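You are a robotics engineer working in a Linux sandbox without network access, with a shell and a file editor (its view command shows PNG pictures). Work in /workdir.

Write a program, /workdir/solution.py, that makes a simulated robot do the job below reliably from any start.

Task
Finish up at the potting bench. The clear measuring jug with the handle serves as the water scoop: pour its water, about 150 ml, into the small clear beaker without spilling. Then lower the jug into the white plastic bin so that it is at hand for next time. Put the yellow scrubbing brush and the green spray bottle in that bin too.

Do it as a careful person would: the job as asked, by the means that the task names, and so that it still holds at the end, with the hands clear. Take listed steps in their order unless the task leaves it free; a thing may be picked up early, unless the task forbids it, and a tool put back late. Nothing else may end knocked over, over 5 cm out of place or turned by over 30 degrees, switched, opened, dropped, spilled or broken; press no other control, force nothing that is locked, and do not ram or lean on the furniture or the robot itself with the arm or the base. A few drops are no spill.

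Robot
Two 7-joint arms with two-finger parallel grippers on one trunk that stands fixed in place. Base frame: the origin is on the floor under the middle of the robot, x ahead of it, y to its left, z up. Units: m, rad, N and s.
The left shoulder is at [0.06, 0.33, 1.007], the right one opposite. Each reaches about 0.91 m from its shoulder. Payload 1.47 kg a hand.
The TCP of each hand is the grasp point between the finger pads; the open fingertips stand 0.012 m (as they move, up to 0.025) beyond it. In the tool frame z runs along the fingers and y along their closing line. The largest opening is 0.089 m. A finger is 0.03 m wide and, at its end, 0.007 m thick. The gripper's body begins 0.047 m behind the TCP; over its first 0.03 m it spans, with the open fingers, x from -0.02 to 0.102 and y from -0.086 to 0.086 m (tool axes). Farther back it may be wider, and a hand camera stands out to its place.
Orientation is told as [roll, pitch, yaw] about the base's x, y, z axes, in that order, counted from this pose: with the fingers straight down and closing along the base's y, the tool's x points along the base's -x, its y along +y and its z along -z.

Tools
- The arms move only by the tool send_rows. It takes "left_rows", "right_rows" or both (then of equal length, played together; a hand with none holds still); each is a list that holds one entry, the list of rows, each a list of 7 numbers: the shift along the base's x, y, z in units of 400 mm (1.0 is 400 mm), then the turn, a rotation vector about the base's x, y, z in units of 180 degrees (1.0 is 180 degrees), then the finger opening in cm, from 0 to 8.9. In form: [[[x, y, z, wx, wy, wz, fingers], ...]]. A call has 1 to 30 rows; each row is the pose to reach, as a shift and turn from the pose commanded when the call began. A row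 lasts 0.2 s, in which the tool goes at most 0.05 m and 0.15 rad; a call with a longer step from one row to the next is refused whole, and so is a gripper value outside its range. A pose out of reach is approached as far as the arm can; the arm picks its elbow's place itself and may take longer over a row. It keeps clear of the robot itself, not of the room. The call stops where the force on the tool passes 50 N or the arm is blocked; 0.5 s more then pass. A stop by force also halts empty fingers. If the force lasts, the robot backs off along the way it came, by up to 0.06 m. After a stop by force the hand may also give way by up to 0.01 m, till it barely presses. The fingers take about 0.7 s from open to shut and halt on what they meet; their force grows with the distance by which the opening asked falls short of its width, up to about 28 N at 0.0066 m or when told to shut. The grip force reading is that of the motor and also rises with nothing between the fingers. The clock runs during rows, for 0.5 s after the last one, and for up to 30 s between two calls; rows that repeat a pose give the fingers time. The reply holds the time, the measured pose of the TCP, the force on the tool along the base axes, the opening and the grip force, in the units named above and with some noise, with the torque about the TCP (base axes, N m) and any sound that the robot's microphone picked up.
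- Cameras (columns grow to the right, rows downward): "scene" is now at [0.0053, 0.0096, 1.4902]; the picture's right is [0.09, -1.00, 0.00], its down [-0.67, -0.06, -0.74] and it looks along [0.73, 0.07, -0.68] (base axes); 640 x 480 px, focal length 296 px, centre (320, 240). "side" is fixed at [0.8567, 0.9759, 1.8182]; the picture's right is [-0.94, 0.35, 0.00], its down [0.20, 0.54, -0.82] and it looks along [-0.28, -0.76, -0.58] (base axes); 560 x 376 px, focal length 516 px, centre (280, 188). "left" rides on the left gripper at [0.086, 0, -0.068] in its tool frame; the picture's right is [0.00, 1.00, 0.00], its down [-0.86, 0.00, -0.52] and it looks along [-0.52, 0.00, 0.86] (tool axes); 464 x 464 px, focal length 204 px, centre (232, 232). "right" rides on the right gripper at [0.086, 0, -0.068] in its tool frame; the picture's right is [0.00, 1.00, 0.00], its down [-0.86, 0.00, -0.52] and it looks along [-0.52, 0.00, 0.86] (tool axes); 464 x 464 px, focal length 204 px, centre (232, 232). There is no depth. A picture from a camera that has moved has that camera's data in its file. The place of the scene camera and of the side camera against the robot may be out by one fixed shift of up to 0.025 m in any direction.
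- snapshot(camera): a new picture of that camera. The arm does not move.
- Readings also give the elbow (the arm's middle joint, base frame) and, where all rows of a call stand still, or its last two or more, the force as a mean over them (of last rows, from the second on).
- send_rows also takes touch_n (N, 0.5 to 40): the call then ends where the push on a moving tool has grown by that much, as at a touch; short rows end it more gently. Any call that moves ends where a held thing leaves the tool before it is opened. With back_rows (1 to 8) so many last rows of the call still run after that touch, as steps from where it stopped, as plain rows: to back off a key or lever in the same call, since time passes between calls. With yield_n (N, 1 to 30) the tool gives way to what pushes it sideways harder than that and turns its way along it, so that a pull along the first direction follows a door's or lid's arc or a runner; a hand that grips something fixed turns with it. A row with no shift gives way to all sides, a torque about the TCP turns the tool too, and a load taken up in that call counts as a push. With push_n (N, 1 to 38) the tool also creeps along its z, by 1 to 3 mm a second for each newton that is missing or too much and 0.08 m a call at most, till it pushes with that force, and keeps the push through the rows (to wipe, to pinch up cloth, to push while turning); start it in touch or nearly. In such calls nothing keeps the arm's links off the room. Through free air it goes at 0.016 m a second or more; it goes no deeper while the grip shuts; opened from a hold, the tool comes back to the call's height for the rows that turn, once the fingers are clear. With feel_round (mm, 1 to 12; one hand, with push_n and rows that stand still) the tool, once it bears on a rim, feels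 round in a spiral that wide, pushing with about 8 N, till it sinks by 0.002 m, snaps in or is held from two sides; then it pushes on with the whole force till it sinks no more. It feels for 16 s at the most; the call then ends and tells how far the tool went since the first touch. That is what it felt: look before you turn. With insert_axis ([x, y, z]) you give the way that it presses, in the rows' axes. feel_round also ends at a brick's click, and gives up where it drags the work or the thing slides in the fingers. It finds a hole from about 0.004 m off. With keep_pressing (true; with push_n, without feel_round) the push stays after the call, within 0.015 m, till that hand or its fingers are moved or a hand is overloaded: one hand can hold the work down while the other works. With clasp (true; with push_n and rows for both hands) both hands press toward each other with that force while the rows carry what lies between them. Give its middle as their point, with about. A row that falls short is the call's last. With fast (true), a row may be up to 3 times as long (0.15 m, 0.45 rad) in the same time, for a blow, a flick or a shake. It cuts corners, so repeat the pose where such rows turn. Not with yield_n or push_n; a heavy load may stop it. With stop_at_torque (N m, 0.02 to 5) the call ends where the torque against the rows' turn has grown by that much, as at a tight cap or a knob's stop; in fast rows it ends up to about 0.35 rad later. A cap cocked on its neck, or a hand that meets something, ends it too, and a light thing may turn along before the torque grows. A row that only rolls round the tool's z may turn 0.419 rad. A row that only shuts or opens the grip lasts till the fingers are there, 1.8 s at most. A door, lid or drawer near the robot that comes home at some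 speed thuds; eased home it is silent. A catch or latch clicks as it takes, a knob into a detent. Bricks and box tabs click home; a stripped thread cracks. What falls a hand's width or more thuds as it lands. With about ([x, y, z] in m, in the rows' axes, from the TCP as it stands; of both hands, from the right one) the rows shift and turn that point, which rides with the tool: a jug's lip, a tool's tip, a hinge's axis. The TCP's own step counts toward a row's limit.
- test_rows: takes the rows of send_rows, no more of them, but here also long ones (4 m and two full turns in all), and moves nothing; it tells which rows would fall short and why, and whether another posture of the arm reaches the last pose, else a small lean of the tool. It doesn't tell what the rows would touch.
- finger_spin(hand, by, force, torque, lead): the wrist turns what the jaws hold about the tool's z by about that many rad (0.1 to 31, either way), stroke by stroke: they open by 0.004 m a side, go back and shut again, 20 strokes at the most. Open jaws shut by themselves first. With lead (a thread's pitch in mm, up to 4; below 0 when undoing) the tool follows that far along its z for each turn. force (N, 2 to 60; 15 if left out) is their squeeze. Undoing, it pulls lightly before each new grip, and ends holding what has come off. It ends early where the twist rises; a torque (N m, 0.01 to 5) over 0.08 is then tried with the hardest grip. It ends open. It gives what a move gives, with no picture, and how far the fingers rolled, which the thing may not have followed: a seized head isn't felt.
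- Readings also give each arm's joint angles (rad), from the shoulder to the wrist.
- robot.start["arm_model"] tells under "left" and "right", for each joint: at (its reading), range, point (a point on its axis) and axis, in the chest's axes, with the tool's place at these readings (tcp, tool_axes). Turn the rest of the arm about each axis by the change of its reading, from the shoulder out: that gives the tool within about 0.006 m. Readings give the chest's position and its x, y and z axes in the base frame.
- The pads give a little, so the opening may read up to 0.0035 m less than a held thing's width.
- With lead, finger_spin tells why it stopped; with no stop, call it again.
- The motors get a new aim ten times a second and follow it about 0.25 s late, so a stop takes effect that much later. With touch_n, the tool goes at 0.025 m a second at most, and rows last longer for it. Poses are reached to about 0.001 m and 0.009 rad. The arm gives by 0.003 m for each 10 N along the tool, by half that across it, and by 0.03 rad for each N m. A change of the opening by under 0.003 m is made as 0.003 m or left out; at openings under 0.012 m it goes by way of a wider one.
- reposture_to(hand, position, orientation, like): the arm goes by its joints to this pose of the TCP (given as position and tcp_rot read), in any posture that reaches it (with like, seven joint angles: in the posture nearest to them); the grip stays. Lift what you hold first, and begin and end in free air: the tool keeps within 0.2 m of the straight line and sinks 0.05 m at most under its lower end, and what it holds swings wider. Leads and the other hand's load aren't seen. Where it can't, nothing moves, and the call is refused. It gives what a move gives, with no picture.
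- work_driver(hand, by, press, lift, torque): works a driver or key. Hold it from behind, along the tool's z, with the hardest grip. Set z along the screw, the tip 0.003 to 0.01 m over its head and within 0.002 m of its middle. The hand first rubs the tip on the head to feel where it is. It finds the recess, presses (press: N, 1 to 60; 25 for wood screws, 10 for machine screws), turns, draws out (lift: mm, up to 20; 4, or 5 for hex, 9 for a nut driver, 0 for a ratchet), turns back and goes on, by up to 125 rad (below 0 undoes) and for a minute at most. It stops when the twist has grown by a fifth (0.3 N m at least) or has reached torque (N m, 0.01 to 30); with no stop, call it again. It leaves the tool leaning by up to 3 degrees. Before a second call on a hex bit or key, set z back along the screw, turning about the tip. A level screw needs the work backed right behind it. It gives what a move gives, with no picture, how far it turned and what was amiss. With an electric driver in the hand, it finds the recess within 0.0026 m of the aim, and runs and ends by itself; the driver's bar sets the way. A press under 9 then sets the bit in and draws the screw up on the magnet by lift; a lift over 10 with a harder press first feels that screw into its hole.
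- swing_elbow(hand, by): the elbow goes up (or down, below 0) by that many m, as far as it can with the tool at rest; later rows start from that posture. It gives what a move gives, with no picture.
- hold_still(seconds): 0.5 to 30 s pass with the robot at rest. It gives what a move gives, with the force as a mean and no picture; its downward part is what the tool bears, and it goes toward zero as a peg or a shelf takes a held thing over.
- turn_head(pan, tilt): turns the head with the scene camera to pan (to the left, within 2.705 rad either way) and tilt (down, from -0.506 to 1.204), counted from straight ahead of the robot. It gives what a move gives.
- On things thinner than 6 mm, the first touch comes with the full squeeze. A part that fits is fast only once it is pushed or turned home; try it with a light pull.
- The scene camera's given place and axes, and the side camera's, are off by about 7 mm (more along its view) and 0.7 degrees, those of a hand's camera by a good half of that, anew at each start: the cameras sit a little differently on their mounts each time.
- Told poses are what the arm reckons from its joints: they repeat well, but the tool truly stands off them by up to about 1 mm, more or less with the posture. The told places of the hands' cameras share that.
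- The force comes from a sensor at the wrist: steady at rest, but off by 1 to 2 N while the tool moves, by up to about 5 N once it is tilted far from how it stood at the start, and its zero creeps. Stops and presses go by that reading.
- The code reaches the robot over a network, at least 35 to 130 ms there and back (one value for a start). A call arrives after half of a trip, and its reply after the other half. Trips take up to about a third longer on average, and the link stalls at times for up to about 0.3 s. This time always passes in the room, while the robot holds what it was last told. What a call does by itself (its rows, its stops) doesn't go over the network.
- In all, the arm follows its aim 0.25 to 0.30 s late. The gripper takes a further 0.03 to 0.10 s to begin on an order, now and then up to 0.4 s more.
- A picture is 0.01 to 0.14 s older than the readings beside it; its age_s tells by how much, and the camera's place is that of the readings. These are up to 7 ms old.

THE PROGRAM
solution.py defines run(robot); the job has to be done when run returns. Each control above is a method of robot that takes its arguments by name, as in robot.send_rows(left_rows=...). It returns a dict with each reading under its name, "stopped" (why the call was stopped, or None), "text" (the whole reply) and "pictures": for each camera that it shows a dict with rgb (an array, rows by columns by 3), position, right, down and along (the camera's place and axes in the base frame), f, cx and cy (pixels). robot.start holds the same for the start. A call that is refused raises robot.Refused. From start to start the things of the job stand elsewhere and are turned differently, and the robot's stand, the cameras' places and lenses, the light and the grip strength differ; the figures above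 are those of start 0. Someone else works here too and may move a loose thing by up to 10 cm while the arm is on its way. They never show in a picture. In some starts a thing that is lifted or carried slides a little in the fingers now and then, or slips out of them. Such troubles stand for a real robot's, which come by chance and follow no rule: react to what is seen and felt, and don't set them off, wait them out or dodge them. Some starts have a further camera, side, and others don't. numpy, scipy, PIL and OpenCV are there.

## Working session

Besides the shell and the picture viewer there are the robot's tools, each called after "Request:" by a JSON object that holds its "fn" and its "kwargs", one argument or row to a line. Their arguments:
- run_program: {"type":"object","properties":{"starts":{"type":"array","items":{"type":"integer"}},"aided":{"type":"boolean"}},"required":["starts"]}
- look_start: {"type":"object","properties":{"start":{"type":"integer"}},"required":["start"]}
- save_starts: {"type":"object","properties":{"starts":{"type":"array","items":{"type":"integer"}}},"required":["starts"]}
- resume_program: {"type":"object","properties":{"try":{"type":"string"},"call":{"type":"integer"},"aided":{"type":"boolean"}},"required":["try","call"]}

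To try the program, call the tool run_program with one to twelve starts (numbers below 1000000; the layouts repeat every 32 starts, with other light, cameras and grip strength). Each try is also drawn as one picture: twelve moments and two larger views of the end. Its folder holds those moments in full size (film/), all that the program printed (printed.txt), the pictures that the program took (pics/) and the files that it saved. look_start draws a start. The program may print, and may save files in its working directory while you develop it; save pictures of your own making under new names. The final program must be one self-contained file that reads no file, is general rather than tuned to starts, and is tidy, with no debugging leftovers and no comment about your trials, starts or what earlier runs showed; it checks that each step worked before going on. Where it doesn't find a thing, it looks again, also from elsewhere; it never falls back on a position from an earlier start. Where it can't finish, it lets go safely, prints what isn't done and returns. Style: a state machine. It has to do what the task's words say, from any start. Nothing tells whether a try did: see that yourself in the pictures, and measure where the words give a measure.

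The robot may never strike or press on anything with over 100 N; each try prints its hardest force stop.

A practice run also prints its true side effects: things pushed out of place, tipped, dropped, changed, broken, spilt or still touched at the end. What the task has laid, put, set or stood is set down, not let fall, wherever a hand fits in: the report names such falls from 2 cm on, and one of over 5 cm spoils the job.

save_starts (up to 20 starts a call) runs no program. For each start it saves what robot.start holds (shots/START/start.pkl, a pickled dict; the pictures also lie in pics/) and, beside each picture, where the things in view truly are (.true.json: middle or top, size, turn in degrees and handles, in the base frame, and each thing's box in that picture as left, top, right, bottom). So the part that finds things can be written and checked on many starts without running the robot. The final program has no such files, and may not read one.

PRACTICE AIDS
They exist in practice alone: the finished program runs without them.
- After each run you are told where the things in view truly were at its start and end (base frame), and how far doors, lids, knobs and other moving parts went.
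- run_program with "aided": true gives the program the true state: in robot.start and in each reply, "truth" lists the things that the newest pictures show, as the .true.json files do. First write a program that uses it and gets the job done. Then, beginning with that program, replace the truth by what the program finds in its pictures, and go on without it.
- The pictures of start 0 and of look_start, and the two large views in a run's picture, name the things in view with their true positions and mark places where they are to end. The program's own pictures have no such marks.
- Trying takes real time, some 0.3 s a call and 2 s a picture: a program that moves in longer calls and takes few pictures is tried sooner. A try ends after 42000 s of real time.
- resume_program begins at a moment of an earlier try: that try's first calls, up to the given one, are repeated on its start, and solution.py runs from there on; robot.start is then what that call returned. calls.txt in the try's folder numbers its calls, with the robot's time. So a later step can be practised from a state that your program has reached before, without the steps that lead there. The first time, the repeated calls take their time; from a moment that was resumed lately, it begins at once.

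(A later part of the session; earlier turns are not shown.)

```bash
cd /workdir && ls && wc -l src/*.py && cat build.sh && cat src/a_geometry.py src/b_arm.py
```

```text
__pycache__
a1.py
a2.py
after.py
an.py
an1.py
an2.py
base.py
bs.py
bs1.py
build.sh
c1.py
c2.py
c3.py
c4.py
c5.py
col.py
dv.py
e1.py
e2.py
e3.py
e4.py
e5.py
e6.py
fake.py
g1.py
g2.py
gc.py
h1.py
h2.py
h3.py
hv.py
ld.py
mk_hold.py
mont.py
offline.py
old
op1.py
op2.py
op3.py
op4.py
p_pour.py
pics
pl.py
probe2.py
probe_head.py
q1.py
q2.py
q3.py
q4.py
q5.py
rect.py
runs
rv.py
seq.py
shots
solution.py
src
start0
story.py
sub.py
summ.py
t1.py
t2.py
t3.py
tj.py
trace.py
v
v3.py
watch.py
   321 src/a_geometry.py
   118 src/b_arm.py
   387 src/c_plan.py
   510 src/d_eyes.py
    36 src/d_eyes_aided.py
   104 src/e_body.py
   513 src/f_job.py
    18 src/z_drop.py
    37 src/z_record.py
  2044 total
#!/bin/bash
cd /workdir/src
case $1 in
 aided) cat a_geometry.py b_arm.py c_plan.py d_eyes_aided.py e_body.py f_job.py z_record.py > ../solution.py;;
 record) cat a_geometry.py b_arm.py c_plan.py e_body.py d_eyes.py f_job.py z_record.py > ../solution.py;;
 drop) cat a_geometry.py b_arm.py c_plan.py e_body.py d_eyes.py f_job.py z_record.py z_drop.py > ../solution.py;;
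 *) cat a_geometry.py b_arm.py c_plan.py e_body.py d_eyes.py f_job.py > ../solution.py;;
esac
python3 -m py_compile ../solution.py && wc -l ../solution.py
"""Potting bench: pour the jug's water into the beaker, then put jug, brush and spray bottle in the bin.

The things are found by fitting their known shapes to the camera pictures. Every move is first played
through on a model of the arm, to keep it within reach and clear of the room. A state machine (Job)
runs the steps, checks each one, and goes back to looking whenever a check fails.
"""
import itertools
from contextlib import suppress
from dataclasses import dataclass, field, replace

import cv2
import numpy as np
from scipy import ndimage
from scipy.spatial.transform import Rotation

BENCH = 0.90          # height of the bench top
BENCH_DEPTH = 0.60
BIN_FLOOR = 0.004     # thickness of the bin's floor
HANDS = ("left", "right")
rad = np.radians


# ---------------------------------------------------------------- poses (4 x 4, in batches)

def shift(x=0.0, y=0.0, z=0.0):
    xyz = np.stack(np.broadcast_arrays(x, y, z), -1)
    out = np.tile(np.eye(4), xyz.shape[:-1] + (1, 1))
    out[..., :3, 3] = xyz
    return out


def turn(vector):
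    vector = np.asarray(vector, float)
    out = np.tile(np.eye(4), vector.shape[:-1] + (1, 1))
    out[..., :3, :3] = Rotation.from_rotvec(vector.reshape(-1, 3)).as_matrix().reshape(vector.shape + (3,))
    return out


def turn_x(angle):
    return turn(np.multiply.outer(angle, (1, 0, 0)))


def turn_y(angle):
    return turn(np.multiply.outer(angle, (0, 1, 0)))


def turn_z(angle):
    return turn(np.multiply.outer(angle, (0, 0, 1)))


def place(x, y, z, yaw=0.0):
    return shift(x, y, z) @ turn_z(yaw)


def invert(pose):
    return np.linalg.inv(pose)


def carry_points(pose, points):
    return points @ np.swapaxes(pose[..., :3, :3], -1, -2) + pose[..., None, :3, 3]


def difference(start, end):
    """The shift and the rotation vector, in base axes, that lead from one pose to another."""
    spin = end[..., :3, :3] @ np.swapaxes(start[..., :3, :3], -1, -2)
    vector = Rotation.from_matrix(spin.reshape(-1, 3, 3)).as_rotvec().reshape(spin.shape[:-1])
    return end[..., :3, 3] - start[..., :3, 3], vector


def advance(start, move, spin):
    out = turn(spin) @ start
    out[..., :3, 3] = start[..., :3, 3] + move
    return out


def has_moved(before, now, distance, angle):
    move, spin = difference(before, now)
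    return length(move) > distance or length(spin) > angle


def yaw_of(pose):
    return np.arctan2(pose[..., 1, 0], pose[..., 0, 0])


def tilt_of(pose):
    return np.arccos(np.clip(pose[..., 2, 2], -1, 1))


def has_fallen(pose):
    return tilt_of(pose) > rad(40)


def wrap(angle):
    return (angle + np.pi) % (2 * np.pi) - np.pi


def length(vector):
    return np.linalg.norm(vector, axis=-1)


def combinations(*values):
    return np.array(list(itertools.product(*values)), float).T


FINGERS_DOWN = turn_y(np.pi)


# ---------------------------------------------------------------- the things' shapes

def ring(z, a, b=None, count=16, x=0.0):
    angle = np.linspace(0, 2 * np.pi, count, endpoint=False)
    return np.c_[x + a * np.cos(angle), (b or a) * np.sin(angle), np.full(count, z)]


def prism(outline, half_width):
    """An outline in the xz plane, drawn out along y."""
    return np.array([(x, side * half_width, z) for x, z in outline for side in (-1, 1)])


def rod(start, end, radius):
    ball = np.vstack([ring(radius * np.sin(a), radius * np.cos(a), count=8) for a in rad([-65, -25, 0, 25, 65])])
    return np.vstack([ball + start, ball + end])


def line(corners, step):
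    """Evenly spaced points along a chain of corners."""
    corners = np.asarray(corners, float)
    run = np.r_[0, np.cumsum(length(np.diff(corners, axis=0)))]
    at = np.linspace(0, run[-1], int(run[-1] / step) + 2)
    return np.stack([np.interp(at, run, column) for column in corners.T], -1)


def thin_out(points, count):
    chosen = [int(np.argmax(length(points - points.mean(0))))]
    distance = length(points - points[chosen[0]])
    while len(chosen) < count:
        chosen.append(int(np.argmax(distance)))
        distance = np.minimum(distance, length(points - points[chosen[-1]]))
    return points[chosen]


def hull_points(parts, count):
    """Points spread over a body that is made of convex parts."""
    between = [(part[:, None] * share + part[None] * (1 - share)).reshape(-1, 3)
               for part in parts for share in (0.25, 0.5)]
    return thin_out(np.vstack(between), count)


@dataclass
class Shape:
    """A kind of thing. Its frame stands in the middle of its foot, z up."""
    label: str
    height: float
    solids: list                                  # for clearance: (middle, half sizes, corner radius)
    points: np.ndarray = None                     # for clearance when it is carried
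    parts: list = field(default_factory=list)     # what it looks like: (colour, corners of a convex part)
    falls: list = field(default_factory=list)     # the attitudes in which it may lie after a fall

    @property
    def middle(self):
        return np.array([[0, 0, self.height / 2]])

    def lowest(self, poses):
        return (poses[..., 2, :3] @ self.points.T).min(-1) + poses[..., 2, 3]

    def lying(self):
        """Its poses after a fall, with its middle over the origin."""
        poses = [attitude @ shift(z=-self.height / 2) for attitude in self.falls]
        return [shift(z=-self.lowest(pose)) @ pose for pose in poses]


JUG_HEIGHT, JUG_RIM, JUG_FOOT = 0.145, 0.0593, 0.0495
JUG_LIP = np.array([-0.0715, 0.0, 0.143])
BEAKER_HEIGHT, BEAKER_RIM = 0.095, 0.0345
BIN_HALF, BIN_HEIGHT = np.array([0.15, 0.18]), 0.10


def jug_rim():
    """The rim, from the lip round to the lip. The handle is at +x."""
    angle = rad(np.linspace(138, 0, 24))
    spout = [JUG_LIP, (-0.0703, 0.005, 0.143), (-0.0660, 0.0125, 0.1435), (-0.056, 0.0255, 0.1445)]
    half = np.vstack([spout, np.c_[JUG_RIM * np.cos(angle), JUG_RIM * np.sin(angle), np.full(24, JUG_HEIGHT)]])
    return np.vstack([half, half[-2::-1] * (1, -1, 1)])


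JUG_HANDLE = np.array([(0.059, 0, 0.131), (0.082, 0, 0.131), (0.092, 0, 0.126), (0.096, 0, 0.115), (0.093, 0, 0.026)])


def jug_shape():
    wall = [ring(z, JUG_FOOT + (JUG_RIM - JUG_FOOT) * z / JUG_HEIGHT) for z in (0, 0.035, 0.07, 0.105)]
    points = np.vstack(wall + [line(jug_rim(), 0.02), line(JUG_HANDLE + (0.005, 0, 0), 0.02)])
    solids = [((0, 0, 0.0725), (0.06, 0.06, 0.0725), 0.06), ((0.015, 0, 0.08), (0.087, 0.012, 0.065), 0.005)]
    falls = [turn_x(side * rad(86)) @ turn_z(-side * rad(26)) for side in (-1, 1)]
    return Shape("jug", JUG_HEIGHT, solids, points, [], falls)


def brush_shape():
    half = [(-0.0815, 0.012), (-0.074, 0.023), (0.038, 0.0315), (0.058, 0.024), (0.0815, 0.004)]
    block = np.array([(x, side * y, z) for x, y in half for side in (-1, 1) for z in (0.022, 0.036)])
    bar = [(-0.066, 0, 0.040), (-0.062, 0, 0.060), (-0.048, 0, 0.072), (0.030, 0, 0.072), (0.046, 0, 0.060),
           (0.054, 0, 0.040)]
    parts = [block] + [rod(a, b, 0.012) for a, b in zip(bar, bar[1:])]
    points = hull_points([np.vstack([block, block * (0.97, 0.95, 0)])] + parts[1:], 70)
    solids = [((0, 0, 0.018), (0.082, 0.032, 0.018), 0.015), ((-0.008, 0, 0.06), (0.072, 0.012, 0.024), 0.01)]
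    return Shape("brush", 0.084, solids, points, [("yellow", part) for part in parts], turn_x(rad([-110, 110])))


def bottle_shape():
    """The nozzle and the trigger are at -x."""
    body = np.vstack([ring(0, 0.038, 0.023), ring(0.008, 0.041, 0.026), ring(0.06, 0.041, 0.026)])
    shoulder = np.vstack([ring(0.07, 0.041, 0.026), ring(0.085, 0.037, 0.024), ring(0.13, 0.0135)])
    neck = np.vstack([ring(0.13, 0.0135), ring(0.152, 0.0135)])
    collar = np.vstack([ring(0.152, 0.0165), ring(0.172, 0.0165), ring(0.186, 0.013)])
    trigger = prism([(-0.034, 0.194), (-0.042, 0.194), (-0.047, 0.168), (-0.045, 0.149), (-0.04, 0.149)], 0.0045)
    nozzle = prism([(-0.057, 0.204), (-0.057, 0.221), (-0.044, 0.221), (-0.044, 0.204)], 0.0085)
    head = prism([(-0.043, 0.224), (0.022, 0.222), (0.033, 0.214), (0.036, 0.187), (-0.015, 0.19),
                  (-0.043, 0.198)], 0.012)
    tail = prism([(0.033, 0.214), (0.041, 0.179), (0.036, 0.177), (0.02, 0.187)], 0.012)
    parts = [("printed", body), ("green", shoulder), ("green", neck), ("orange", collar), ("orange", trigger),
             ("orange", nozzle), ("white", head), ("white", tail)]
    solids = [((0, 0, 0.05), (0.042, 0.027, 0.05), 0.022), ((0, 0, 0.125), (0.028, 0.02, 0.025), 0.018),
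              ((-0.0075, 0, 0.187), (0.05, 0.016, 0.038), 0.005)]
    points = hull_points([part for _, part in parts], 70)
    return Shape("spray bottle", 0.225, solids, points, parts, turn_x(rad([-95, 95])))


def bin_shape():
    (a, b), h = BIN_HALF, BIN_HEIGHT / 2
    walls = [((side * (a - 0.003), 0, h), (0.003, b, h), 0.0) for side in (-1, 1)]
    walls += [((0, side * (b - 0.003), h), (a, 0.003, h), 0.0) for side in (-1, 1)]
    edges = [line([(a, b, z), (-a, b, z), (-a, -b, z), (a, -b, z), (a, b, z)], 0.04) for z in (0, BIN_HEIGHT)]
    return Shape("bin", BIN_HEIGHT, walls, np.vstack(edges), [("white", np.vstack(edges))])


def beaker_shape():
    points = np.vstack([ring(0, BEAKER_RIM), ring(BEAKER_HEIGHT, BEAKER_RIM)])
    solids = [((0, 0, BEAKER_HEIGHT / 2), (0.037, 0.037, BEAKER_HEIGHT / 2), 0.037)]
    return Shape("beaker", BEAKER_HEIGHT, solids, points)


SHAPES = {"bin": bin_shape(), "brush": brush_shape(), "bottle": bottle_shape(), "jug": jug_shape(),
          "beaker": beaker_shape()}


def solids_at(name, pose):
    return [(pose @ shift(*middle), np.array(half), radius) for middle, half, radius in SHAPES[name].solids]


def box_solid(low, high):
    low, high = np.array(low, float), np.array(high, float)
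    return shift(*(low + high) / 2), (high - low) / 2, 0.0


def post_solid(middle, radius, half_height):
    return shift(*middle), np.array([radius, radius, half_height]), radius


def clearance(points, radii, solids, horizon=0.06):
    """The least gap between each set of balls (sets, balls, 3) and the solids, up to the horizon."""
    least = np.full(len(points), horizon, np.float32)
    points = points.astype(np.float32)
    middle = (points.max(1) + points.min(1)) / 2
    spread = length(points.max(1) - middle) + np.max(radii)

    def distance(at, pose, half, radius):
        local = np.abs((at - pose[:3, 3].astype(np.float32)) @ pose[:3, :3].astype(np.float32))
        x, y = local[..., 0] - np.float32(half[0] - radius), local[..., 1] - np.float32(half[1] - radius)
        side = np.hypot(np.maximum(x, 0), np.maximum(y, 0)) + np.minimum(np.maximum(x, y), 0) - np.float32(radius)
        top = local[..., 2] - np.float32(half[2])
        return np.hypot(np.maximum(side, 0), np.maximum(top, 0)) + np.minimum(np.maximum(side, top), 0)

    for solid in solids:
        near = distance(middle, *solid) - spread < least
        if near.any():
            least[near] = np.minimum(least[near], (distance(points[near], *solid) - radii).min(1))
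    return least


@dataclass
class World:
    """What is known of the room: the bench's edges, the things' poses, and patches of low clutter."""
    front: float
    right_end: float
    things: dict
    clutter: list

    @property
    def wall(self):
        return self.front + BENCH_DEPTH

    def bench(self):
        return box_solid((self.front, self.right_end, 0.0), (self.wall, 3.0, BENCH))

    def obstacles(self, without=None):
        solids = [box_solid((self.wall, -3.0, 0.0), (self.wall + 1, 3.0, 3.0))] + self.clutter
        for name, pose in self.things.items():
            if name != without:
                solids += solids_at(name, pose)
        return solids

    def moved(self, name, pose):
        return replace(self, things={**self.things, name: pose})

    def without(self, name):
        return replace(self, things={other: pose for other, pose in self.things.items() if other != name})

    def kind_of(self, name):
        """What a thing counts as when it is gripped."""
        lies = name == "bottle" and name in self.things and has_fallen(self.things[name])
        return "lying bottle" if lies else name

    def within_walls(self, name, poses, leeway=0.0):
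        """Whether the thing, at these poses, reaches below the bin's rim, and only inside the bin."""
        local = carry_points(invert(self.things["bin"]) @ poses, SHAPES[name].points)
        low, inside = local[..., 2] < BIN_HEIGHT, (np.abs(local[..., :2]) < BIN_HALF + leeway).all(-1)
        return low.any(-1) & (inside | ~low).all(-1)

    def in_bin(self, name):
        return name in self.things and bool(self.within_walls(name, self.things[name], 0.012))


# ---------------------------------------------------------------- the arm

def finger_tip(opening):
    """How far the fingers reach beyond the TCP."""
    return 0.026 - 1.7 * opening ** 2


def hand_balls(opening):
    """Balls (x, y, z, radius in the tool frame) that cover the fingers and the gripper's body."""
    y = opening / 2
    balls = [(x, side * (y + 0.005), z, 0.006) for side in (-1, 1) for x in (-0.01, 0.01)
             for z in finger_tip(opening) - np.array([0.004, 0.021, 0.038])]
    for side in (-1, 1):
        balls += [(0, side * (y + 0.014), -0.04, 0.016), (0, side * (y + 0.026), -0.064, 0.017),
                  (0, side * 0.035, -0.09, 0.033)]
    return np.array(balls)


HALF_OPEN, WIDE_OPEN = 0.056, 0.089
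WRIST_BALLS = np.array([(0.086, 0, -0.07, 0.025), (0.06, 0, -0.105, 0.018), (-0.043, 0, -0.11, 0.022),
                        (0, 0, -0.125, 0.052), (0, 0, -0.165, 0.05), (0, 0, -0.205, 0.05), (0, 0, -0.25, 0.06)])
FOREARM = np.array([0.0, 0.075, 0.15, 0.225, 0.3])     # balls on the forearm, counted from the wrist
LINK_RADII = np.r_[WRIST_BALLS[:, 3], 0.065, 0.062, 0.058, 0.055, 0.06, 0.085]
ELBOW_REACH = 0.14                                     # of its housing, which stands out to the side


class Arm:
    """The kinematics of one arm. Joint angles come in batches (count, 7)."""

    def __init__(self, start, hand):
        model, chest = start["arm_model"][hand], np.array(start["chest position"])
        self.hand = hand
        self.outward = 1.0 if hand == "left" else -1.0
        self.zero = np.array(model["at"])
        self.points = np.array(model["point"]) + chest
        self.axes = np.array(model["axis"]) / length(np.array(model["axis"]))[:, None]
        self.tool = shift(*(np.array(model["tcp"]) + chest))
        self.tool[:3, :3] = Rotation.from_matrix(np.array(model["tool_axes"]).T).as_matrix()
        self.cross = [np.cross(np.eye(3), axis) for axis in self.axes]
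        self.shoulder = self.points[0]
        self.forearm_sign = np.sign((self.points[3] - self.points[4]) @ self.axes[4])
        # The limits keep the elbow from locking straight and the hand from folding onto the arm.
        self.low, self.high = np.array(model["range"]).T
        self.low[[3, 5]] = 0.55, -1.3
        self.high[[3, 5]] = 2.95, 2.75

    def forward(self, joints):
        """The tool's pose, and each joint's point and axis."""
        spin, move = np.tile(np.eye(3), (len(joints), 1, 1)), np.zeros((len(joints), 3))
        points, axes = np.empty((2, len(joints), 7, 3))
        angles = (joints - self.zero)[:, :, None, None]
        for i, cross in enumerate(self.cross):
            points[:, i], axes[:, i] = spin @ self.points[i] + move, spin @ self.axes[i]
            spin = spin @ (np.eye(3) + np.sin(angles[:, i]) * cross + (1 - np.cos(angles[:, i])) * (cross @ cross))
            move = points[:, i] - spin @ self.points[i]
        tool = shift(*move.T)
        tool[:, :3, :3] = spin
        return tool @ self.tool, points, axes

    def correction(self, joints, target, damping=1e-5):
        """The least change of the joints that takes the tool to the target, as the robot's control picks it."""
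        tool, points, axes = self.forward(joints)
        move, spin = difference(tool, target)
        error = np.c_[move, 0.3 * spin]
        rates = np.concatenate([np.cross(axes, tool[:, None, :3, 3] - points), 0.3 * axes], 2)
        normal = np.swapaxes(rates, 1, 2) @ rates + damping * np.eye(6)
        return (rates @ np.linalg.solve(normal, error[..., None]))[..., 0], length(error)

    def postures(self, targets, elbows=(-0.7, 0.0, 0.7), wrists=(-1.3, 0.0, 1.3)):
        """Postures that reach the targets: the index of the target, and the joints."""
        index, elbow, wrist = combinations(range(len(targets)), elbows, wrists)
        index = index.astype(int)
        targets = targets[index]
        reach = targets[:, :3, 3] - 0.25 * targets[:, :3, 2] - self.shoulder
        joints = np.tile([0.0, -0.1, 0.0, 1.6, 0.0, 1.1, 0.0], (len(index), 1))
        joints[:, 0] = self.axes[0, 2] * (np.arctan2(reach[:, 1], reach[:, 0]) + elbow)
        joints[:, 2] = -self.axes[0, 2] * elbow
        joints[:, 4] = wrist
        for _ in range(30):
            change, error = self.correction(joints, targets, 1e-3)
            joints += change * np.minimum(1, 0.5 / (np.abs(change).max(1, keepdims=True) + 1e-9))
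            joints[:, 6] = wrap(joints[:, 6])
            joints[:, :6] = np.clip(joints[:, :6], self.low[:6] + 0.1, self.high[:6] - 0.1)
        good = (error < 0.001) & (self.joint_room(joints) > 0.09)
        _, first = np.unique(np.c_[index, np.round(joints / 0.5)][good], axis=0, return_index=True)
        return index[good][first], joints[good][first]

    def joint_room(self, joints):
        return np.minimum(joints - self.low, self.high - joints).min(-1)

    def balls(self, joints):
        """The tool's pose, and the middles of the balls of the links."""
        tool, points, axes = self.forward(joints)
        forearm = points[:, 4, None] + self.forearm_sign * FOREARM[:, None] * axes[:, 4, None]
        links = np.concatenate([carry_points(tool, WRIST_BALLS[:, :3]), forearm, points[:, 3, None]], 1)
        return tool, links

    def solids(self, joints):
        """This arm as an obstacle to the other one."""
        (tool,), (links,) = self.balls(joints[None])
        hand, upper_arm = (tool @ shift(z=-0.02))[:3, 3], (links[-1] + self.shoulder) / 2
        balls = [*zip(links, LINK_RADII), (hand, 0.08), (upper_arm, 0.09)]
        return [post_solid(middle, radius, radius) for middle, radius in balls] + [self.column()]

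    def column(self):
        return post_solid(self.shoulder - (0, 0, 0.1), 0.075, 0.18)

    def trunk(self):
        return [post_solid((0, 0, 1.1), 0.05, 0.5), box_solid((-0.2, -0.5, 0.0), (0.2, 0.5, 0.75))]

    def pose_at(self, x, y, z, heading, lean):
        """A pose of the tool with the camera on top. Positive y and heading lie to the arm's own side."""
        return place(x, self.outward * y, z, self.outward * heading) @ turn_y(-lean) @ turn_x(np.pi)

    def posture_at(self, *where):
        return self.postures(self.pose_at(*where)[None], (0.0,), (0.0,))[1][0]
```

```bash
cd /workdir && cat src/c_plan.py src/e_body.py
```

```text
# ---------------------------------------------------------------- ways to grip

@dataclass
class Grip:
    tool: np.ndarray       # the tool's pose in the thing's frame
    way_out: np.ndarray    # the direction, in the thing's frame, from which the hand comes
    opening: float         # of the fingers, before and after
    width: float           # what they read when shut on it
    cost: float

    def backed_off(self, distance):
        return shift(*self.way_out * distance) @ self.tool


def make_grip(tool, opening, width, cost, rise=0.0):
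    way_out = (0, 0, rise) - tool[:3, 2]
    return Grip(tool, way_out / length(way_out), opening, width, cost)


def jug_grip(around, lean, side, cost):
    """A deep pinch of the wall. It holds far more twist than a pinch of the narrow handle."""
    depth = 0.111 + 0.023 * lean
    at = shift(0.048 + 0.066 * depth, side * 0.0065 * np.sin(lean), depth)
    tool = turn_z(around) @ at @ turn_y(rad(5)) @ turn_z(side * np.pi / 2) @ turn_y(lean) @ FINGERS_DOWN
    return make_grip(tool, 0.044, 0.007, cost, rise=0.7)


def pouring_grips():
    """Beside the handle, leaning toward the spout, so that the hand's camera has the lip in view."""
    return [jug_grip(-side * rad(around), rad(lean), side, 0.01 * abs(around - 75) + 0.02 * abs(lean - 30))
            for side in (-1, 1) for around in (50, 75, 100) for lean in (25, 35, 45)]


def jug_grips():
    return [jug_grip(rad(way * around), rad(lean), side, 0.01 * abs(lean - 25))
            for way in (-1, 1) for around in (45, 80, 115) for side in (-1, 1) for lean in (5, 25, 45)]


def brush_grips():
    """By its handle, or by the edge of its block if it lies on its side."""
    grips = []
    for end, lean, roll in itertools.product((0, np.pi), (-15, 0, 15, 30, 45), (0, -18, 18)):
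        tool = place(-0.006, 0, 0.070, end) @ turn_x(rad(roll)) @ turn_y(rad(lean)) @ FINGERS_DOWN
        grips.append(make_grip(tool, HALF_OPEN, 0.0255, 0.015 * abs(lean - 10) + 0.15 * abs(roll), rise=0.5))
    for side, end, lean in itertools.product((-1, 1), (0, np.pi), (0, 20, 40)):
        edge = shift(-0.005, side * 0.026, 0.017) @ turn_x(-side * rad(95))
        grips.append(make_grip(edge @ turn_z(end) @ turn_y(rad(lean)) @ FINGERS_DOWN, 0.06, 0.036, 2.0))
    return grips


def bottle_grips():
    """By the collar, where the head catches on the fingers if it slides, or by the head. All spare the trigger."""
    grips = []
    angles = [(25, 78), (45, 78), *itertools.product((65, 85, 100), (66, 78))]
    for side, (around, lean) in itertools.product((-1, 1), angles):
        height = 0.152 - 0.0006 * (78 - lean)
        tool = place(0, 0, height, side * rad(around)) @ turn_y(rad(lean)) @ FINGERS_DOWN @ shift(z=-0.01)
        cost = 0.015 * around + 0.1 * max(around - 85, 0) + 0.05 * (78 - lean)
        grips.append(make_grip(tool, HALF_OPEN if around < 50 else 0.046, 0.032, cost))
    for end, lean in itertools.product((0, np.pi), rad([-15, 0, 20, 40, 55, 70, 82])):
        x, z = -0.018 * np.sin(lean) * bool(end), 0.184 + 0.025 * np.cos(lean) + 0.015 * abs(np.sin(lean))
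        grips.append(make_grip(place(x, 0, z, end) @ turn_y(lean) @ FINGERS_DOWN, HALF_OPEN, 0.024, 3.5, rise=0.3))
    return grips


def lying_bottle_grips():
    """Across its body, round its centre of weight."""
    grips = []
    for side, end, lean, roll in itertools.product((-1, 1), (0, np.pi), (52, 70, 90, 105, 118), (0, -20, 20)):
        over = place(0, 0, 0.058, side * np.pi / 2) @ shift(x=0.005) @ turn_z(rad(roll))
        tool = over @ turn_y(rad(lean)) @ turn_z(end) @ FINGERS_DOWN
        grips.append(make_grip(tool, WIDE_OPEN, 0.081, 0.02 * abs(lean - 80) + 0.1 * abs(roll)))
    return grips


# ---------------------------------------------------------------- planning

HOVER, CLOSE_BY = 0.13, 0.06      # how far from its grip the hand stops to look
FARTHEST_BACK = -0.75             # of the shoulder's second joint, in a posture that is reached by the joints
USUAL_COST, REGRIP_COST, LYING_COST = 5.0, 8.0, 14.0      # of stowing a thing, and what comes on top
FAILED_COST = 2.5                 # of a grip, for each time that it has come to nothing
EASY_REACH = 0.60                 # from a shoulder, for a thing that lies on the bench
LAST_DROP = 0.035                 # how far over its spot a thing is when it starts straight down
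# Heights of a carried thing's foot over the bench, each with its cost.
OVER_BENCH = ((0.045, 0.0), (0.125, 2.5))
OVER_RIM = ((0.122, 2.2), (0.142, 0.7), (0.185, 1.1))
# The lip during the pour: the jug's tilt in degrees, how far short of the beaker's middle, how high over its rim.
POUR_PATH = np.array([(20, 0.05, 0.085), (45, 0.028, 0.042), (62, 0.016, 0.021), (78, 0.016, 0.014),
                      (100, 0.012, 0.013)])
POUR_PATH[:, 0] = rad(POUR_PATH[:, 0])


def pouring_pose(beaker, heading, extra, tilt):
    """The jug's pose at a tilt. Its handle points along the heading; the lip is raised by the extra height."""
    back, up = (np.interp(tilt, POUR_PATH[:, 0], POUR_PATH[:, i]) for i in (1, 2))
    over = place(beaker[0, 3], beaker[1, 3], BENCH + BEAKER_HEIGHT + extra, heading)
    return over @ shift(back, 0, up) @ turn_y(-tilt) @ shift(*-JUG_LIP)


def gap_cost(gap):
    return 5 * np.maximum(1 - gap / 0.03, 0) ** 2


def cell_of(poses, size=0.03):
    """A number that is the same for poses close together."""
    return (np.round(poses[:, :2, 3] / size) @ (1000, 10) + np.round(yaw_of(poses) / rad(60))).astype(int)


class Plans:
    """Alternatives that are played through together: arrays with one entry for each."""

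    def __init__(self, **columns):
        self.__dict__.update(columns)

    def __len__(self):
        return len(self.cost)

    def __getitem__(self, index):
        return Plans(**{name: column[index] for name, column in vars(self).items()})

    def branch(self, **options):
        """Each alternative once with each of the options."""
        count = len(next(iter(options.values())))
        out = self[np.repeat(np.arange(len(self)), count)]
        vars(out).update({name: np.asarray(values)[np.tile(np.arange(count), len(self))]
                          for name, values in options.items()})
        return out

    def best(self, count, kinds=None, guess=0.0):
        """The cheapest ones, but spread over the kinds."""
        cost = self.cost + guess
        order = np.argsort(cost)
        if kinds is not None:
            seen = {}
            rank = [next(seen.setdefault(kind, itertools.count())) for kind in kinds[order].tolist()]
            order = order[np.argsort(cost[order] + 0.7 * np.array(rank), kind="stable")]
        return self[order[:count]]


class Planner:
    """Plays moves through for one arm and one thing, in a world with the other arm at rest."""

    def __init__(self, arm, world, other_arm, name=None):
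        self.arm, self.world, self.name = arm, world, name
        self.around = world.obstacles(without=name) + other_arm + [arm.column()]
        self.room = self.around + [world.bench()] + arm.trunk()
        self.elbow_room = world.obstacles(without=name) + [world.bench()]
        self.target = solids_at(name, world.things[name]) if name in world.things else []
        self.hand = hand_balls(WIDE_OPEN if world.kind_of(name) == "lying bottle" else HALF_OPEN)

    def hand_gap(self, tools, solids):
        return clearance(carry_points(tools, self.hand[:, :3]), self.hand[:, 3], solids)

    def gap(self, joints, grip=None, standing=False):
        """The least gap to the room, of the arm and of the thing held with the grip."""
        tool, links = self.arm.balls(joints)
        gap = np.min([self.hand_gap(tool, self.room),
                      clearance(links, LINK_RADII, self.room + (self.target if standing else [])),
                      clearance(links[:, -1:], ELBOW_REACH, self.elbow_room)], 0)
        if grip is not None:
            gap = np.minimum(gap, clearance(carry_points(tool @ invert(grip), SHAPES[self.name].points), 0.0,
                                            self.around))
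        return gap

    def stretch(self, tools):
        """How far the arm must stretch at the least for these poses: 0 at ease, 1 at its full length."""
        wrist = tools[..., :3, 3] - 0.247 * tools[..., :3, 2] - self.arm.shoulder
        along = np.sum(wrist * tools[..., :3, 2], -1)
        across = np.sqrt(np.maximum(np.sum(wrist ** 2, -1) - along ** 2, 0))
        return np.maximum(np.hypot(along, across - 0.076) - 0.55, 0) / 0.095

    def play(self, plans, route, holding=False, standing=False):
        """Follows each route (alternatives, poses, 4, 4) in straight lines; keeps and prices those that work."""
        good = self.stretch(route).max(1) < 1
        plans, route = plans[good], route[good]
        if not len(plans):
            return plans
        joints, grips = plans.joints.copy(), plans.grip if holding else None
        first_gap = self.gap(joints, grips, standing)
        least_gap = np.minimum(0.006, first_gap - 0.002)     # what starts out closer may not get closer still
        least_room = np.minimum(0.07, self.arm.joint_room(joints) - 0.02)
        gap, room, travel = np.full(len(plans), 1.0), np.full(len(plans), 1.0), np.zeros(len(plans))
        route = np.concatenate([self.arm.forward(joints)[0][:, None], route], 1)
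        alive = np.ones(len(plans), bool)
        for leg in range(route.shape[1] - 1):
            move, spin = difference(route[:, leg], route[:, leg + 1])
            steps = np.ceil(np.maximum(length(move) / 0.02, length(spin) / 0.12) + 1e-6)
            for step in range(1, int(steps.max()) + 1):
                now = np.flatnonzero(alive & (steps >= step))
                if not len(now):
                    break
                share = (step / steps[now])[:, None]
                target = advance(route[now, leg], share * move[now], share * spin[now])
                change, _ = self.arm.correction(joints[now], target)
                rest, error = self.arm.correction(joints[now] + change, target)
                joints[now] += change + rest
                travel[now] += length(change)
                gap[now] = np.minimum(gap[now], self.gap(joints[now], grips[now] if holding else None, standing))
                room[now] = np.minimum(room[now], self.arm.joint_room(joints[now]))
                alive[now] = ((error < 0.008) & (np.abs(change).max(1) < 0.45) & (gap[now] > least_gap[now])
                              & (room[now] > least_room[now]))
        plans.joints = joints
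        plans.cost = plans.cost + 0.15 * travel + gap_cost(gap) + 4 * np.maximum(1 - room / 0.4, 0) ** 2
        return plans[alive]

    def swing_gap(self, start, end):
        """The least gap on the way from postures to postures by the joints."""
        share = np.linspace(0, 1, 25)[1:, None, None]
        joints = (start + share * (end - start)).reshape(-1, 7)
        gap = np.minimum(self.gap(joints, standing=True), self.hand_gap(self.arm.forward(joints)[0], self.target))
        return gap.reshape(24, -1).min(0)

    def raised(self, joints):
        """The same postures with the shoulder drawn back, which lifts the hand."""
        joints = joints.copy()
        joints[..., 1] = np.clip(FARTHEST_BACK, joints[..., 1] - 0.45, joints[..., 1])
        return joints

    def swings(self, start, ends):
        """For each end posture, the postures to pass on a clear way to it, or None."""
        start = np.tile(start, (len(ends), 1))
        ways = [None] * len(ends)
        for stops in ([], [self.raised(ends)], [self.raised(start), self.raised(ends)]):
            todo = np.flatnonzero([way is None for way in ways])
            if len(todo):
                chain = [posture[todo] for posture in [start, *stops, ends]]
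                gap = np.min([self.swing_gap(a, b) for a, b in zip(chain, chain[1:])], 0)
                need = np.minimum(0.04, np.minimum(self.gap(chain[0], standing=True),
                                                   self.gap(chain[-1], standing=True)) - 0.005)
                for k in np.flatnonzero(gap > np.maximum(need, 0.0)):
                    ways[todo[k]] = [posture[k] for posture in chain[1:]]
        return ways

    def takes(self, grips, start, count=40):
        """Ways to come from the start posture and grip the thing where it stands."""
        pose = self.world.things[self.name]
        tools = np.array([grip.tool for grip in grips])
        index, joints = self.arm.postures(pose @ tools)
        plans = Plans(choice=index, grip=tools[index], joints=joints, gripping=joints.copy(),
                      cost=np.array([grip.cost for grip in grips])[index] + 0.2 * np.abs(joints[:, 2]))
        if len(plans):
            plans = plans[self.gap(joints, standing=True) > 0.006]
        hovers = pose @ np.array([grip.backed_off(HOVER) for grip in grips])
        plans = self.play(plans, hovers[plans.choice, None], standing=True)
        plans = plans[plans.joints[:, 1] > FARTHEST_BACK]
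        plans = plans.best(2 * count, plans.choice)
        plans.hover, plans.joints = plans.joints, plans.gripping
        plans = plans[np.array([way is not None for way in self.swings(start, plans.hover)], bool)]
        plans.way_out = np.array([grip.way_out for grip in grips])[plans.choice]
        return plans.best(count, plans.choice)

    def attitudes(self, start, goal, shares):
        """The thing's tilt on the way, without its yaw and with its lowest point at zero: (count, shares, 4, 4)."""
        first, last = (difference(turn_z(yaw_of(pose)), pose)[1][:, None] @ turn_z(yaw_of(pose))[:, :3, :3]
                       * has_fallen(pose)[:, None, None] for pose in (start, goal))
        tilted = turn(first + shares[:, None] * (last - first))
        return shift(z=-SHAPES[self.name].lowest(tilted)) @ tilted

    def carries(self, plans, heights, shorts, count):
        """Adds the carry to each alternative's goal: up, over while turning either way round, and down.

        The high part may end short of the goal, which saves reach. The most promising are played through.
        """
        if not len(plans):
            return plans
        shares = np.linspace(0, 1, 4)
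        plans.start = self.arm.forward(plans.joints)[0] @ invert(plans.grip)
        plans.tilted_grips = self.attitudes(plans.start, plans.goal, shares) @ plans.grip[:, None]
        level, short, long_way = combinations(range(len(heights)), shorts, (0, 1))
        height, height_cost = np.array(heights)[level.astype(int)].T
        plans = plans.branch(height=height, height_cost=height_cost, short=short, long_way=long_way > 0)
        swing = wrap(yaw_of(plans.goal) - yaw_of(plans.start))
        plans.swing = np.where(plans.long_way, swing - np.copysign(2 * np.pi, swing), swing)
        plans = plans[np.abs(plans.swing) < 4.5]
        first, last = (plans.start @ plans.grip)[:, None, :2, 3], (plans.goal @ plans.grip)[:, None, :2, 3]
        outward = last - self.arm.shoulder[:2]
        last = last - plans.short[:, None, None] * outward / length(outward)[..., None]
        yaws = yaw_of(plans.start)[:, None] + shares * plans.swing[:, None]
        over = place(0, 0, BENCH + plans.height[:, None], yaws) @ plans.tilted_grips
        over[..., :2, 3] = first + shares[:, None] * (last - first)
        down = np.stack([shift(z=plans.last_drop) @ plans.goal, plans.goal], 1) @ plans.grip[:, None]
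        plans.route = np.concatenate([over, down], 1)
        over_edge = self.world.front + 0.04 - (plans.route @ invert(plans.grip)[:, None])[..., 0, 3].min(1)
        plans.cost = plans.cost + plans.height_cost + 8 * plans.short + 30 * np.maximum(over_edge, 0)
        stretch = self.stretch(plans.route).max(1)
        guess = (0.4 * np.abs(plans.swing) + 3 * stretch ** 2)[stretch < 1]
        plans = plans[stretch < 1]
        plans = plans.best(count, plans.kind * 10 + np.round(50 * plans.height), guess)
        return self.play(plans, plans.route, holding=True)

    def hand_fits(self, plans, poses):
        """The alternatives in which hand, wrist and thing are clear and in reach with the thing at these poses."""
        tools = poses @ plans.grip
        balls = np.vstack([self.hand, WRIST_BALLS])
        good = self.stretch(tools) < 1
        if good.any():
            good[good] = clearance(carry_points(tools[good], balls[:, :3]), balls[:, 3], self.room) > 0.006
        return good

    def thing_gap(self, poses):
        return clearance(carry_points(poses, SHAPES[self.name].points), 0.0, self.around)

    def pours(self, plans, count=8):
        """Adds the carry to the beaker and the pour, which ends where it began."""
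        beaker = self.world.things["beaker"]
        heading, extra = combinations(rad(np.arange(0, 360, 15)), (0.0, 0.012))
        free = np.all([self.thing_gap(pouring_pose(beaker, heading, extra, tilt)) > 0.006
                       for tilt in POUR_PATH[:, 0]], 0)
        if not (free.any() and len(plans)):
            return plans[:0]
        plans = plans.branch(heading=heading[free], extra=extra[free], last_drop=np.zeros(free.sum()))
        plans.cost = plans.cost + 200 * plans.extra
        for tilt in POUR_PATH[::-1, 0]:
            plans.goal = pouring_pose(beaker, plans.heading, plans.extra, tilt)
            plans = plans[self.hand_fits(plans, plans.goal)]
        plans.kind = plans.choice * 100 + np.round(plans.heading / rad(30))
        plans = self.carries(plans, OVER_BENCH, (0.0,), 1200)
        if not len(plans):
            return plans
        plans.at_beaker = plans.joints
        route = [pouring_pose(beaker, plans.heading, plans.extra, tilt) @ plans.grip for tilt in POUR_PATH[:, 0]]
        plans = self.play(plans, np.stack(route, 1), holding=True)
        plans.joints = plans.at_beaker
        return self.priced_to_the_bin(plans.best(count, plans.choice))

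    def priced_to_the_bin(self, pours):
        """The pours, best first, with the cost of stowing the jug afterwards: at once, or after a new grip."""
        pours.number = np.arange(len(pours))
        stows, costs = self.stows(pours), pours.cost + REGRIP_COST
        if len(stows):
            np.minimum.at(costs, stows.number, stows.cost)
        pours.cost = costs
        return pours.best(len(pours))

    def sets_down(self, plans, spots, costs, heights, shorts):
        """Adds the carry to one of the spots (poses of the thing), and the way out of the open hand."""
        if not (len(plans) and len(spots)):
            return plans[:0]
        plans = plans.branch(goal=spots, spot_cost=costs, kind=cell_of(spots),
                             last_drop=np.full(len(spots), LAST_DROP))
        plans.cost = plans.cost + plans.spot_cost
        plans = plans[self.hand_fits(plans, plans.goal)]
        plans = self.carries(plans.best(6000, plans.kind), heights, shorts, 1500)
        if not len(plans):
            return plans
        plans.at_goal = plans.joints
        away = plans.goal @ shift(*(plans.way_out * HOVER).T) @ plans.grip
        plans = self.play(plans, away[:, None])
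        return plans.best(200, plans.kind)

    def stows(self, plans):
        """Adds the carry to a free spot in the bin. Only what has fallen over may be laid there."""
        x, y, yaw = combinations(np.linspace(-0.11, 0.11, 15), np.linspace(-0.14, 0.14, 19), np.arange(12) * rad(30))
        spots = self.world.things["bin"] @ place(x, y, BIN_FLOOR, yaw)
        if has_fallen(self.world.things[self.name]):
            spots = np.vstack([spots] + [spots @ attitude for attitude in SHAPES[self.name].lying()])
        spots = spots[self.world.within_walls(self.name, spots)]
        spots = spots[self.thing_gap(spots) > 0.012] if len(spots) else spots
        return self.sets_down(plans, spots, LYING_COST * has_fallen(spots), OVER_RIM, (0.0, 0.05))

    def low_moves(self, plans):
        """Adds a straight carry close over the bench, to where a fall from higher up would do little harm."""
        tool = self.arm.forward(plans.joints)[0][0]
        thing = tool @ invert(plans.grip[0])
        x, y = combinations(*[np.linspace(-0.24, 0.24, 17)] * 2)
        moves = shift(x, y, BENCH + OVER_BENCH[0][0] - SHAPES[self.name].lowest(thing))
        middles = carry_points(moves @ thing, SHAPES[self.name].middle)[:, 0, :2]
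        off_edge = self.world.front + 0.2 - middles[:, 0]
        on_beaker = 0.2 - length(middles - self.world.things.get("beaker", np.eye(4))[:2, 3])
        out_of_reach = length(np.abs(middles) - np.abs(self.arm.shoulder[:2])) - EASY_REACH
        plans = plans.branch(via=moves @ tool)
        plans.cost = plans.cost + 25 * np.maximum([off_edge, on_beaker, out_of_reach], 0).sum(0) + 4 * np.hypot(x, y)
        return self.play(plans, plans.via[:, None], holding=True).best(6)

    def shifts(self, plans, handy):
        """Adds the carry to a free spot on the bench, if possible near the handy place."""
        x, y, yaw = combinations(self.world.front + np.arange(0.08, 0.45, 0.04), np.arange(-0.44, 0.5, 0.04),
                                 rad(np.arange(0, 360, 30)))
        spots = place(x, y, BENCH, yaw)
        points = carry_points(spots, SHAPES[self.name].points)
        gap = self.thing_gap(spots)
        on_bench = points[..., 0].min(1) > self.world.front + 0.01
        free = on_bench & (gap > 0.025) & ~self.world.within_walls(self.name, spots)
        costs = 12 * length(spots[:, :2, 3] - handy) + 30 * (0.06 - gap)
        return self.sets_down(plans, spots[free], costs[free], OVER_BENCH, (0.0,))


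# ---------------------------------------------------------------- driving the robot

class Trouble(Exception):
    """A step did not go as it should."""


class Body:
    """The robot's controls, with the latest readings."""

    def __init__(self, robot):
        self.robot = robot
        self.readings = dict(robot.start)
        self.arms = {hand: Arm(robot.start, hand) for hand in HANDS}
        self.fingers = {hand: self.width(hand) for hand in HANDS}     # the opening last asked for

    def call(self, control, **arguments):
        try:
            reply = getattr(self.robot, control)(**arguments)
        except self.robot.Refused as refusal:
            raise Trouble(f"{control} was refused: {refusal}") from refusal
        self.readings.update(reply)
        return reply

    def tool(self, hand):
        pose = shift(*self.readings[hand + "_position"])
        pose[:3, :3] = Rotation.from_euler("xyz", self.readings[hand + "_tcp_rot"]).as_matrix()
        return pose @ FINGERS_DOWN

    def joints(self, hand):
        return np.array(self.readings[hand + "_joint angles"])

    def width(self, hand):
        return self.readings[hand + "_width"]

    def load(self, hand):
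        """The downward force on the hand at rest. Only differences at one attitude of the tool mean much."""
        return -self.call("hold_still", seconds=1.0)[hand + "_contact_force"][2]

    def send(self, hand, poses, **options):
        """One call that leads through the poses, a row for each. Returns why it stopped, if it did."""
        move, spin = difference(self.tool(hand), np.array(poses))
        rows = np.c_[move / 0.4, spin / np.pi, np.full(len(poses), min(100 * self.fingers[hand], 8.9))]
        return self.call("send_rows", **{hand + "_rows": [rows.tolist()]}, **options)["stopped"]

    def rows_to(self, hand, route, pace, twist):
        poses, start = [], self.tool(hand)
        for end in route:
            move, spin = difference(start, end)
            count = int(max(length(move) / pace, length(spin) / twist)) + 1
            poses += [advance(start, move * k / count, spin * k / count) for k in range(1, count + 1)]
            start = end
        return poses

    def follow(self, hand, route, pace=0.03, twist=0.1, **options):
        """Moves in straight lines through the route's poses. Pace (m) and twist (rad) are the steps of a row."""
        poses = self.rows_to(hand, route, pace, twist)
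        for part in np.array_split(poses, -(-len(poses) // 29)):
            stopped = self.send(hand, self.rows_to(hand, part[:1], 0.045, 0.14)[-2:] + list(part[1:]), **options)
            if not stopped and has_moved(self.tool(hand), part[-1], 0.004, 0.04):
                stopped = self.send(hand, self.rows_to(hand, part[-1:], pace / 2, twist / 2)[:30], **options)
            if stopped:
                raise Trouble(f"the {hand} hand was stopped: {stopped}")
            if has_moved(self.tool(hand), part[-1], 0.012, 0.08):
                raise Trouble(f"the {hand} hand fell short")

    def lower_until_borne(self, hand, depth):
        """Goes straight down, gently, until something takes the load off the hand or stops it twice at one height."""
        hanging, lowest, last_touch = self.load(hand), shift(z=-depth) @ self.tool(hand), np.inf
        for _ in range(12):
            stopped = self.send(hand, self.rows_to(hand, [lowest], 0.002, 0.1)[:30], touch_n=3.5)
            if stopped and "blocked" in stopped:
                break
            if stopped:
                self.send(hand, [shift(z=-0.0012) @ self.tool(hand)])
                if hanging - self.load(hand) > 1.5 or last_touch - self.tool(hand)[2, 3] < 0.0008:
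                    return
                last_touch = self.tool(hand)[2, 3]
            if self.tool(hand)[2, 3] < lowest[2, 3] + 0.002:
                break
        raise Trouble(f"nothing took the load off the {hand} hand")

    def set_fingers(self, hand, opening):
        self.fingers[hand] = opening
        self.send(hand, [self.tool(hand)])
        self.call("hold_still", seconds=0.5)
        return self.width(hand)

    def swing(self, hand, joints):
        """Goes to a posture by the joints. The robot does not always find its way there at the first attempt."""
        tool = self.arms[hand].forward(joints[None])[0][0]
        angles = Rotation.from_matrix((tool @ invert(FINGERS_DOWN))[:3, :3]).as_euler("xyz")
        for _ in range(3):
            with suppress(Trouble):
                reply = self.call("reposture_to", hand=hand, position=tool[:3, 3].tolist(),
                                  orientation=angles.tolist(), like=joints.tolist())
                if reply["stopped"] or np.abs(self.joints(hand) - joints).max() < 0.5:
                    break
        if has_moved(self.tool(hand), tool, 0.015, 0.1):
            raise Trouble(f"the {hand} arm did not get to its posture")

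    def picture(self, camera):
        return self.call("snapshot", camera=camera)["pictures"][camera]
```

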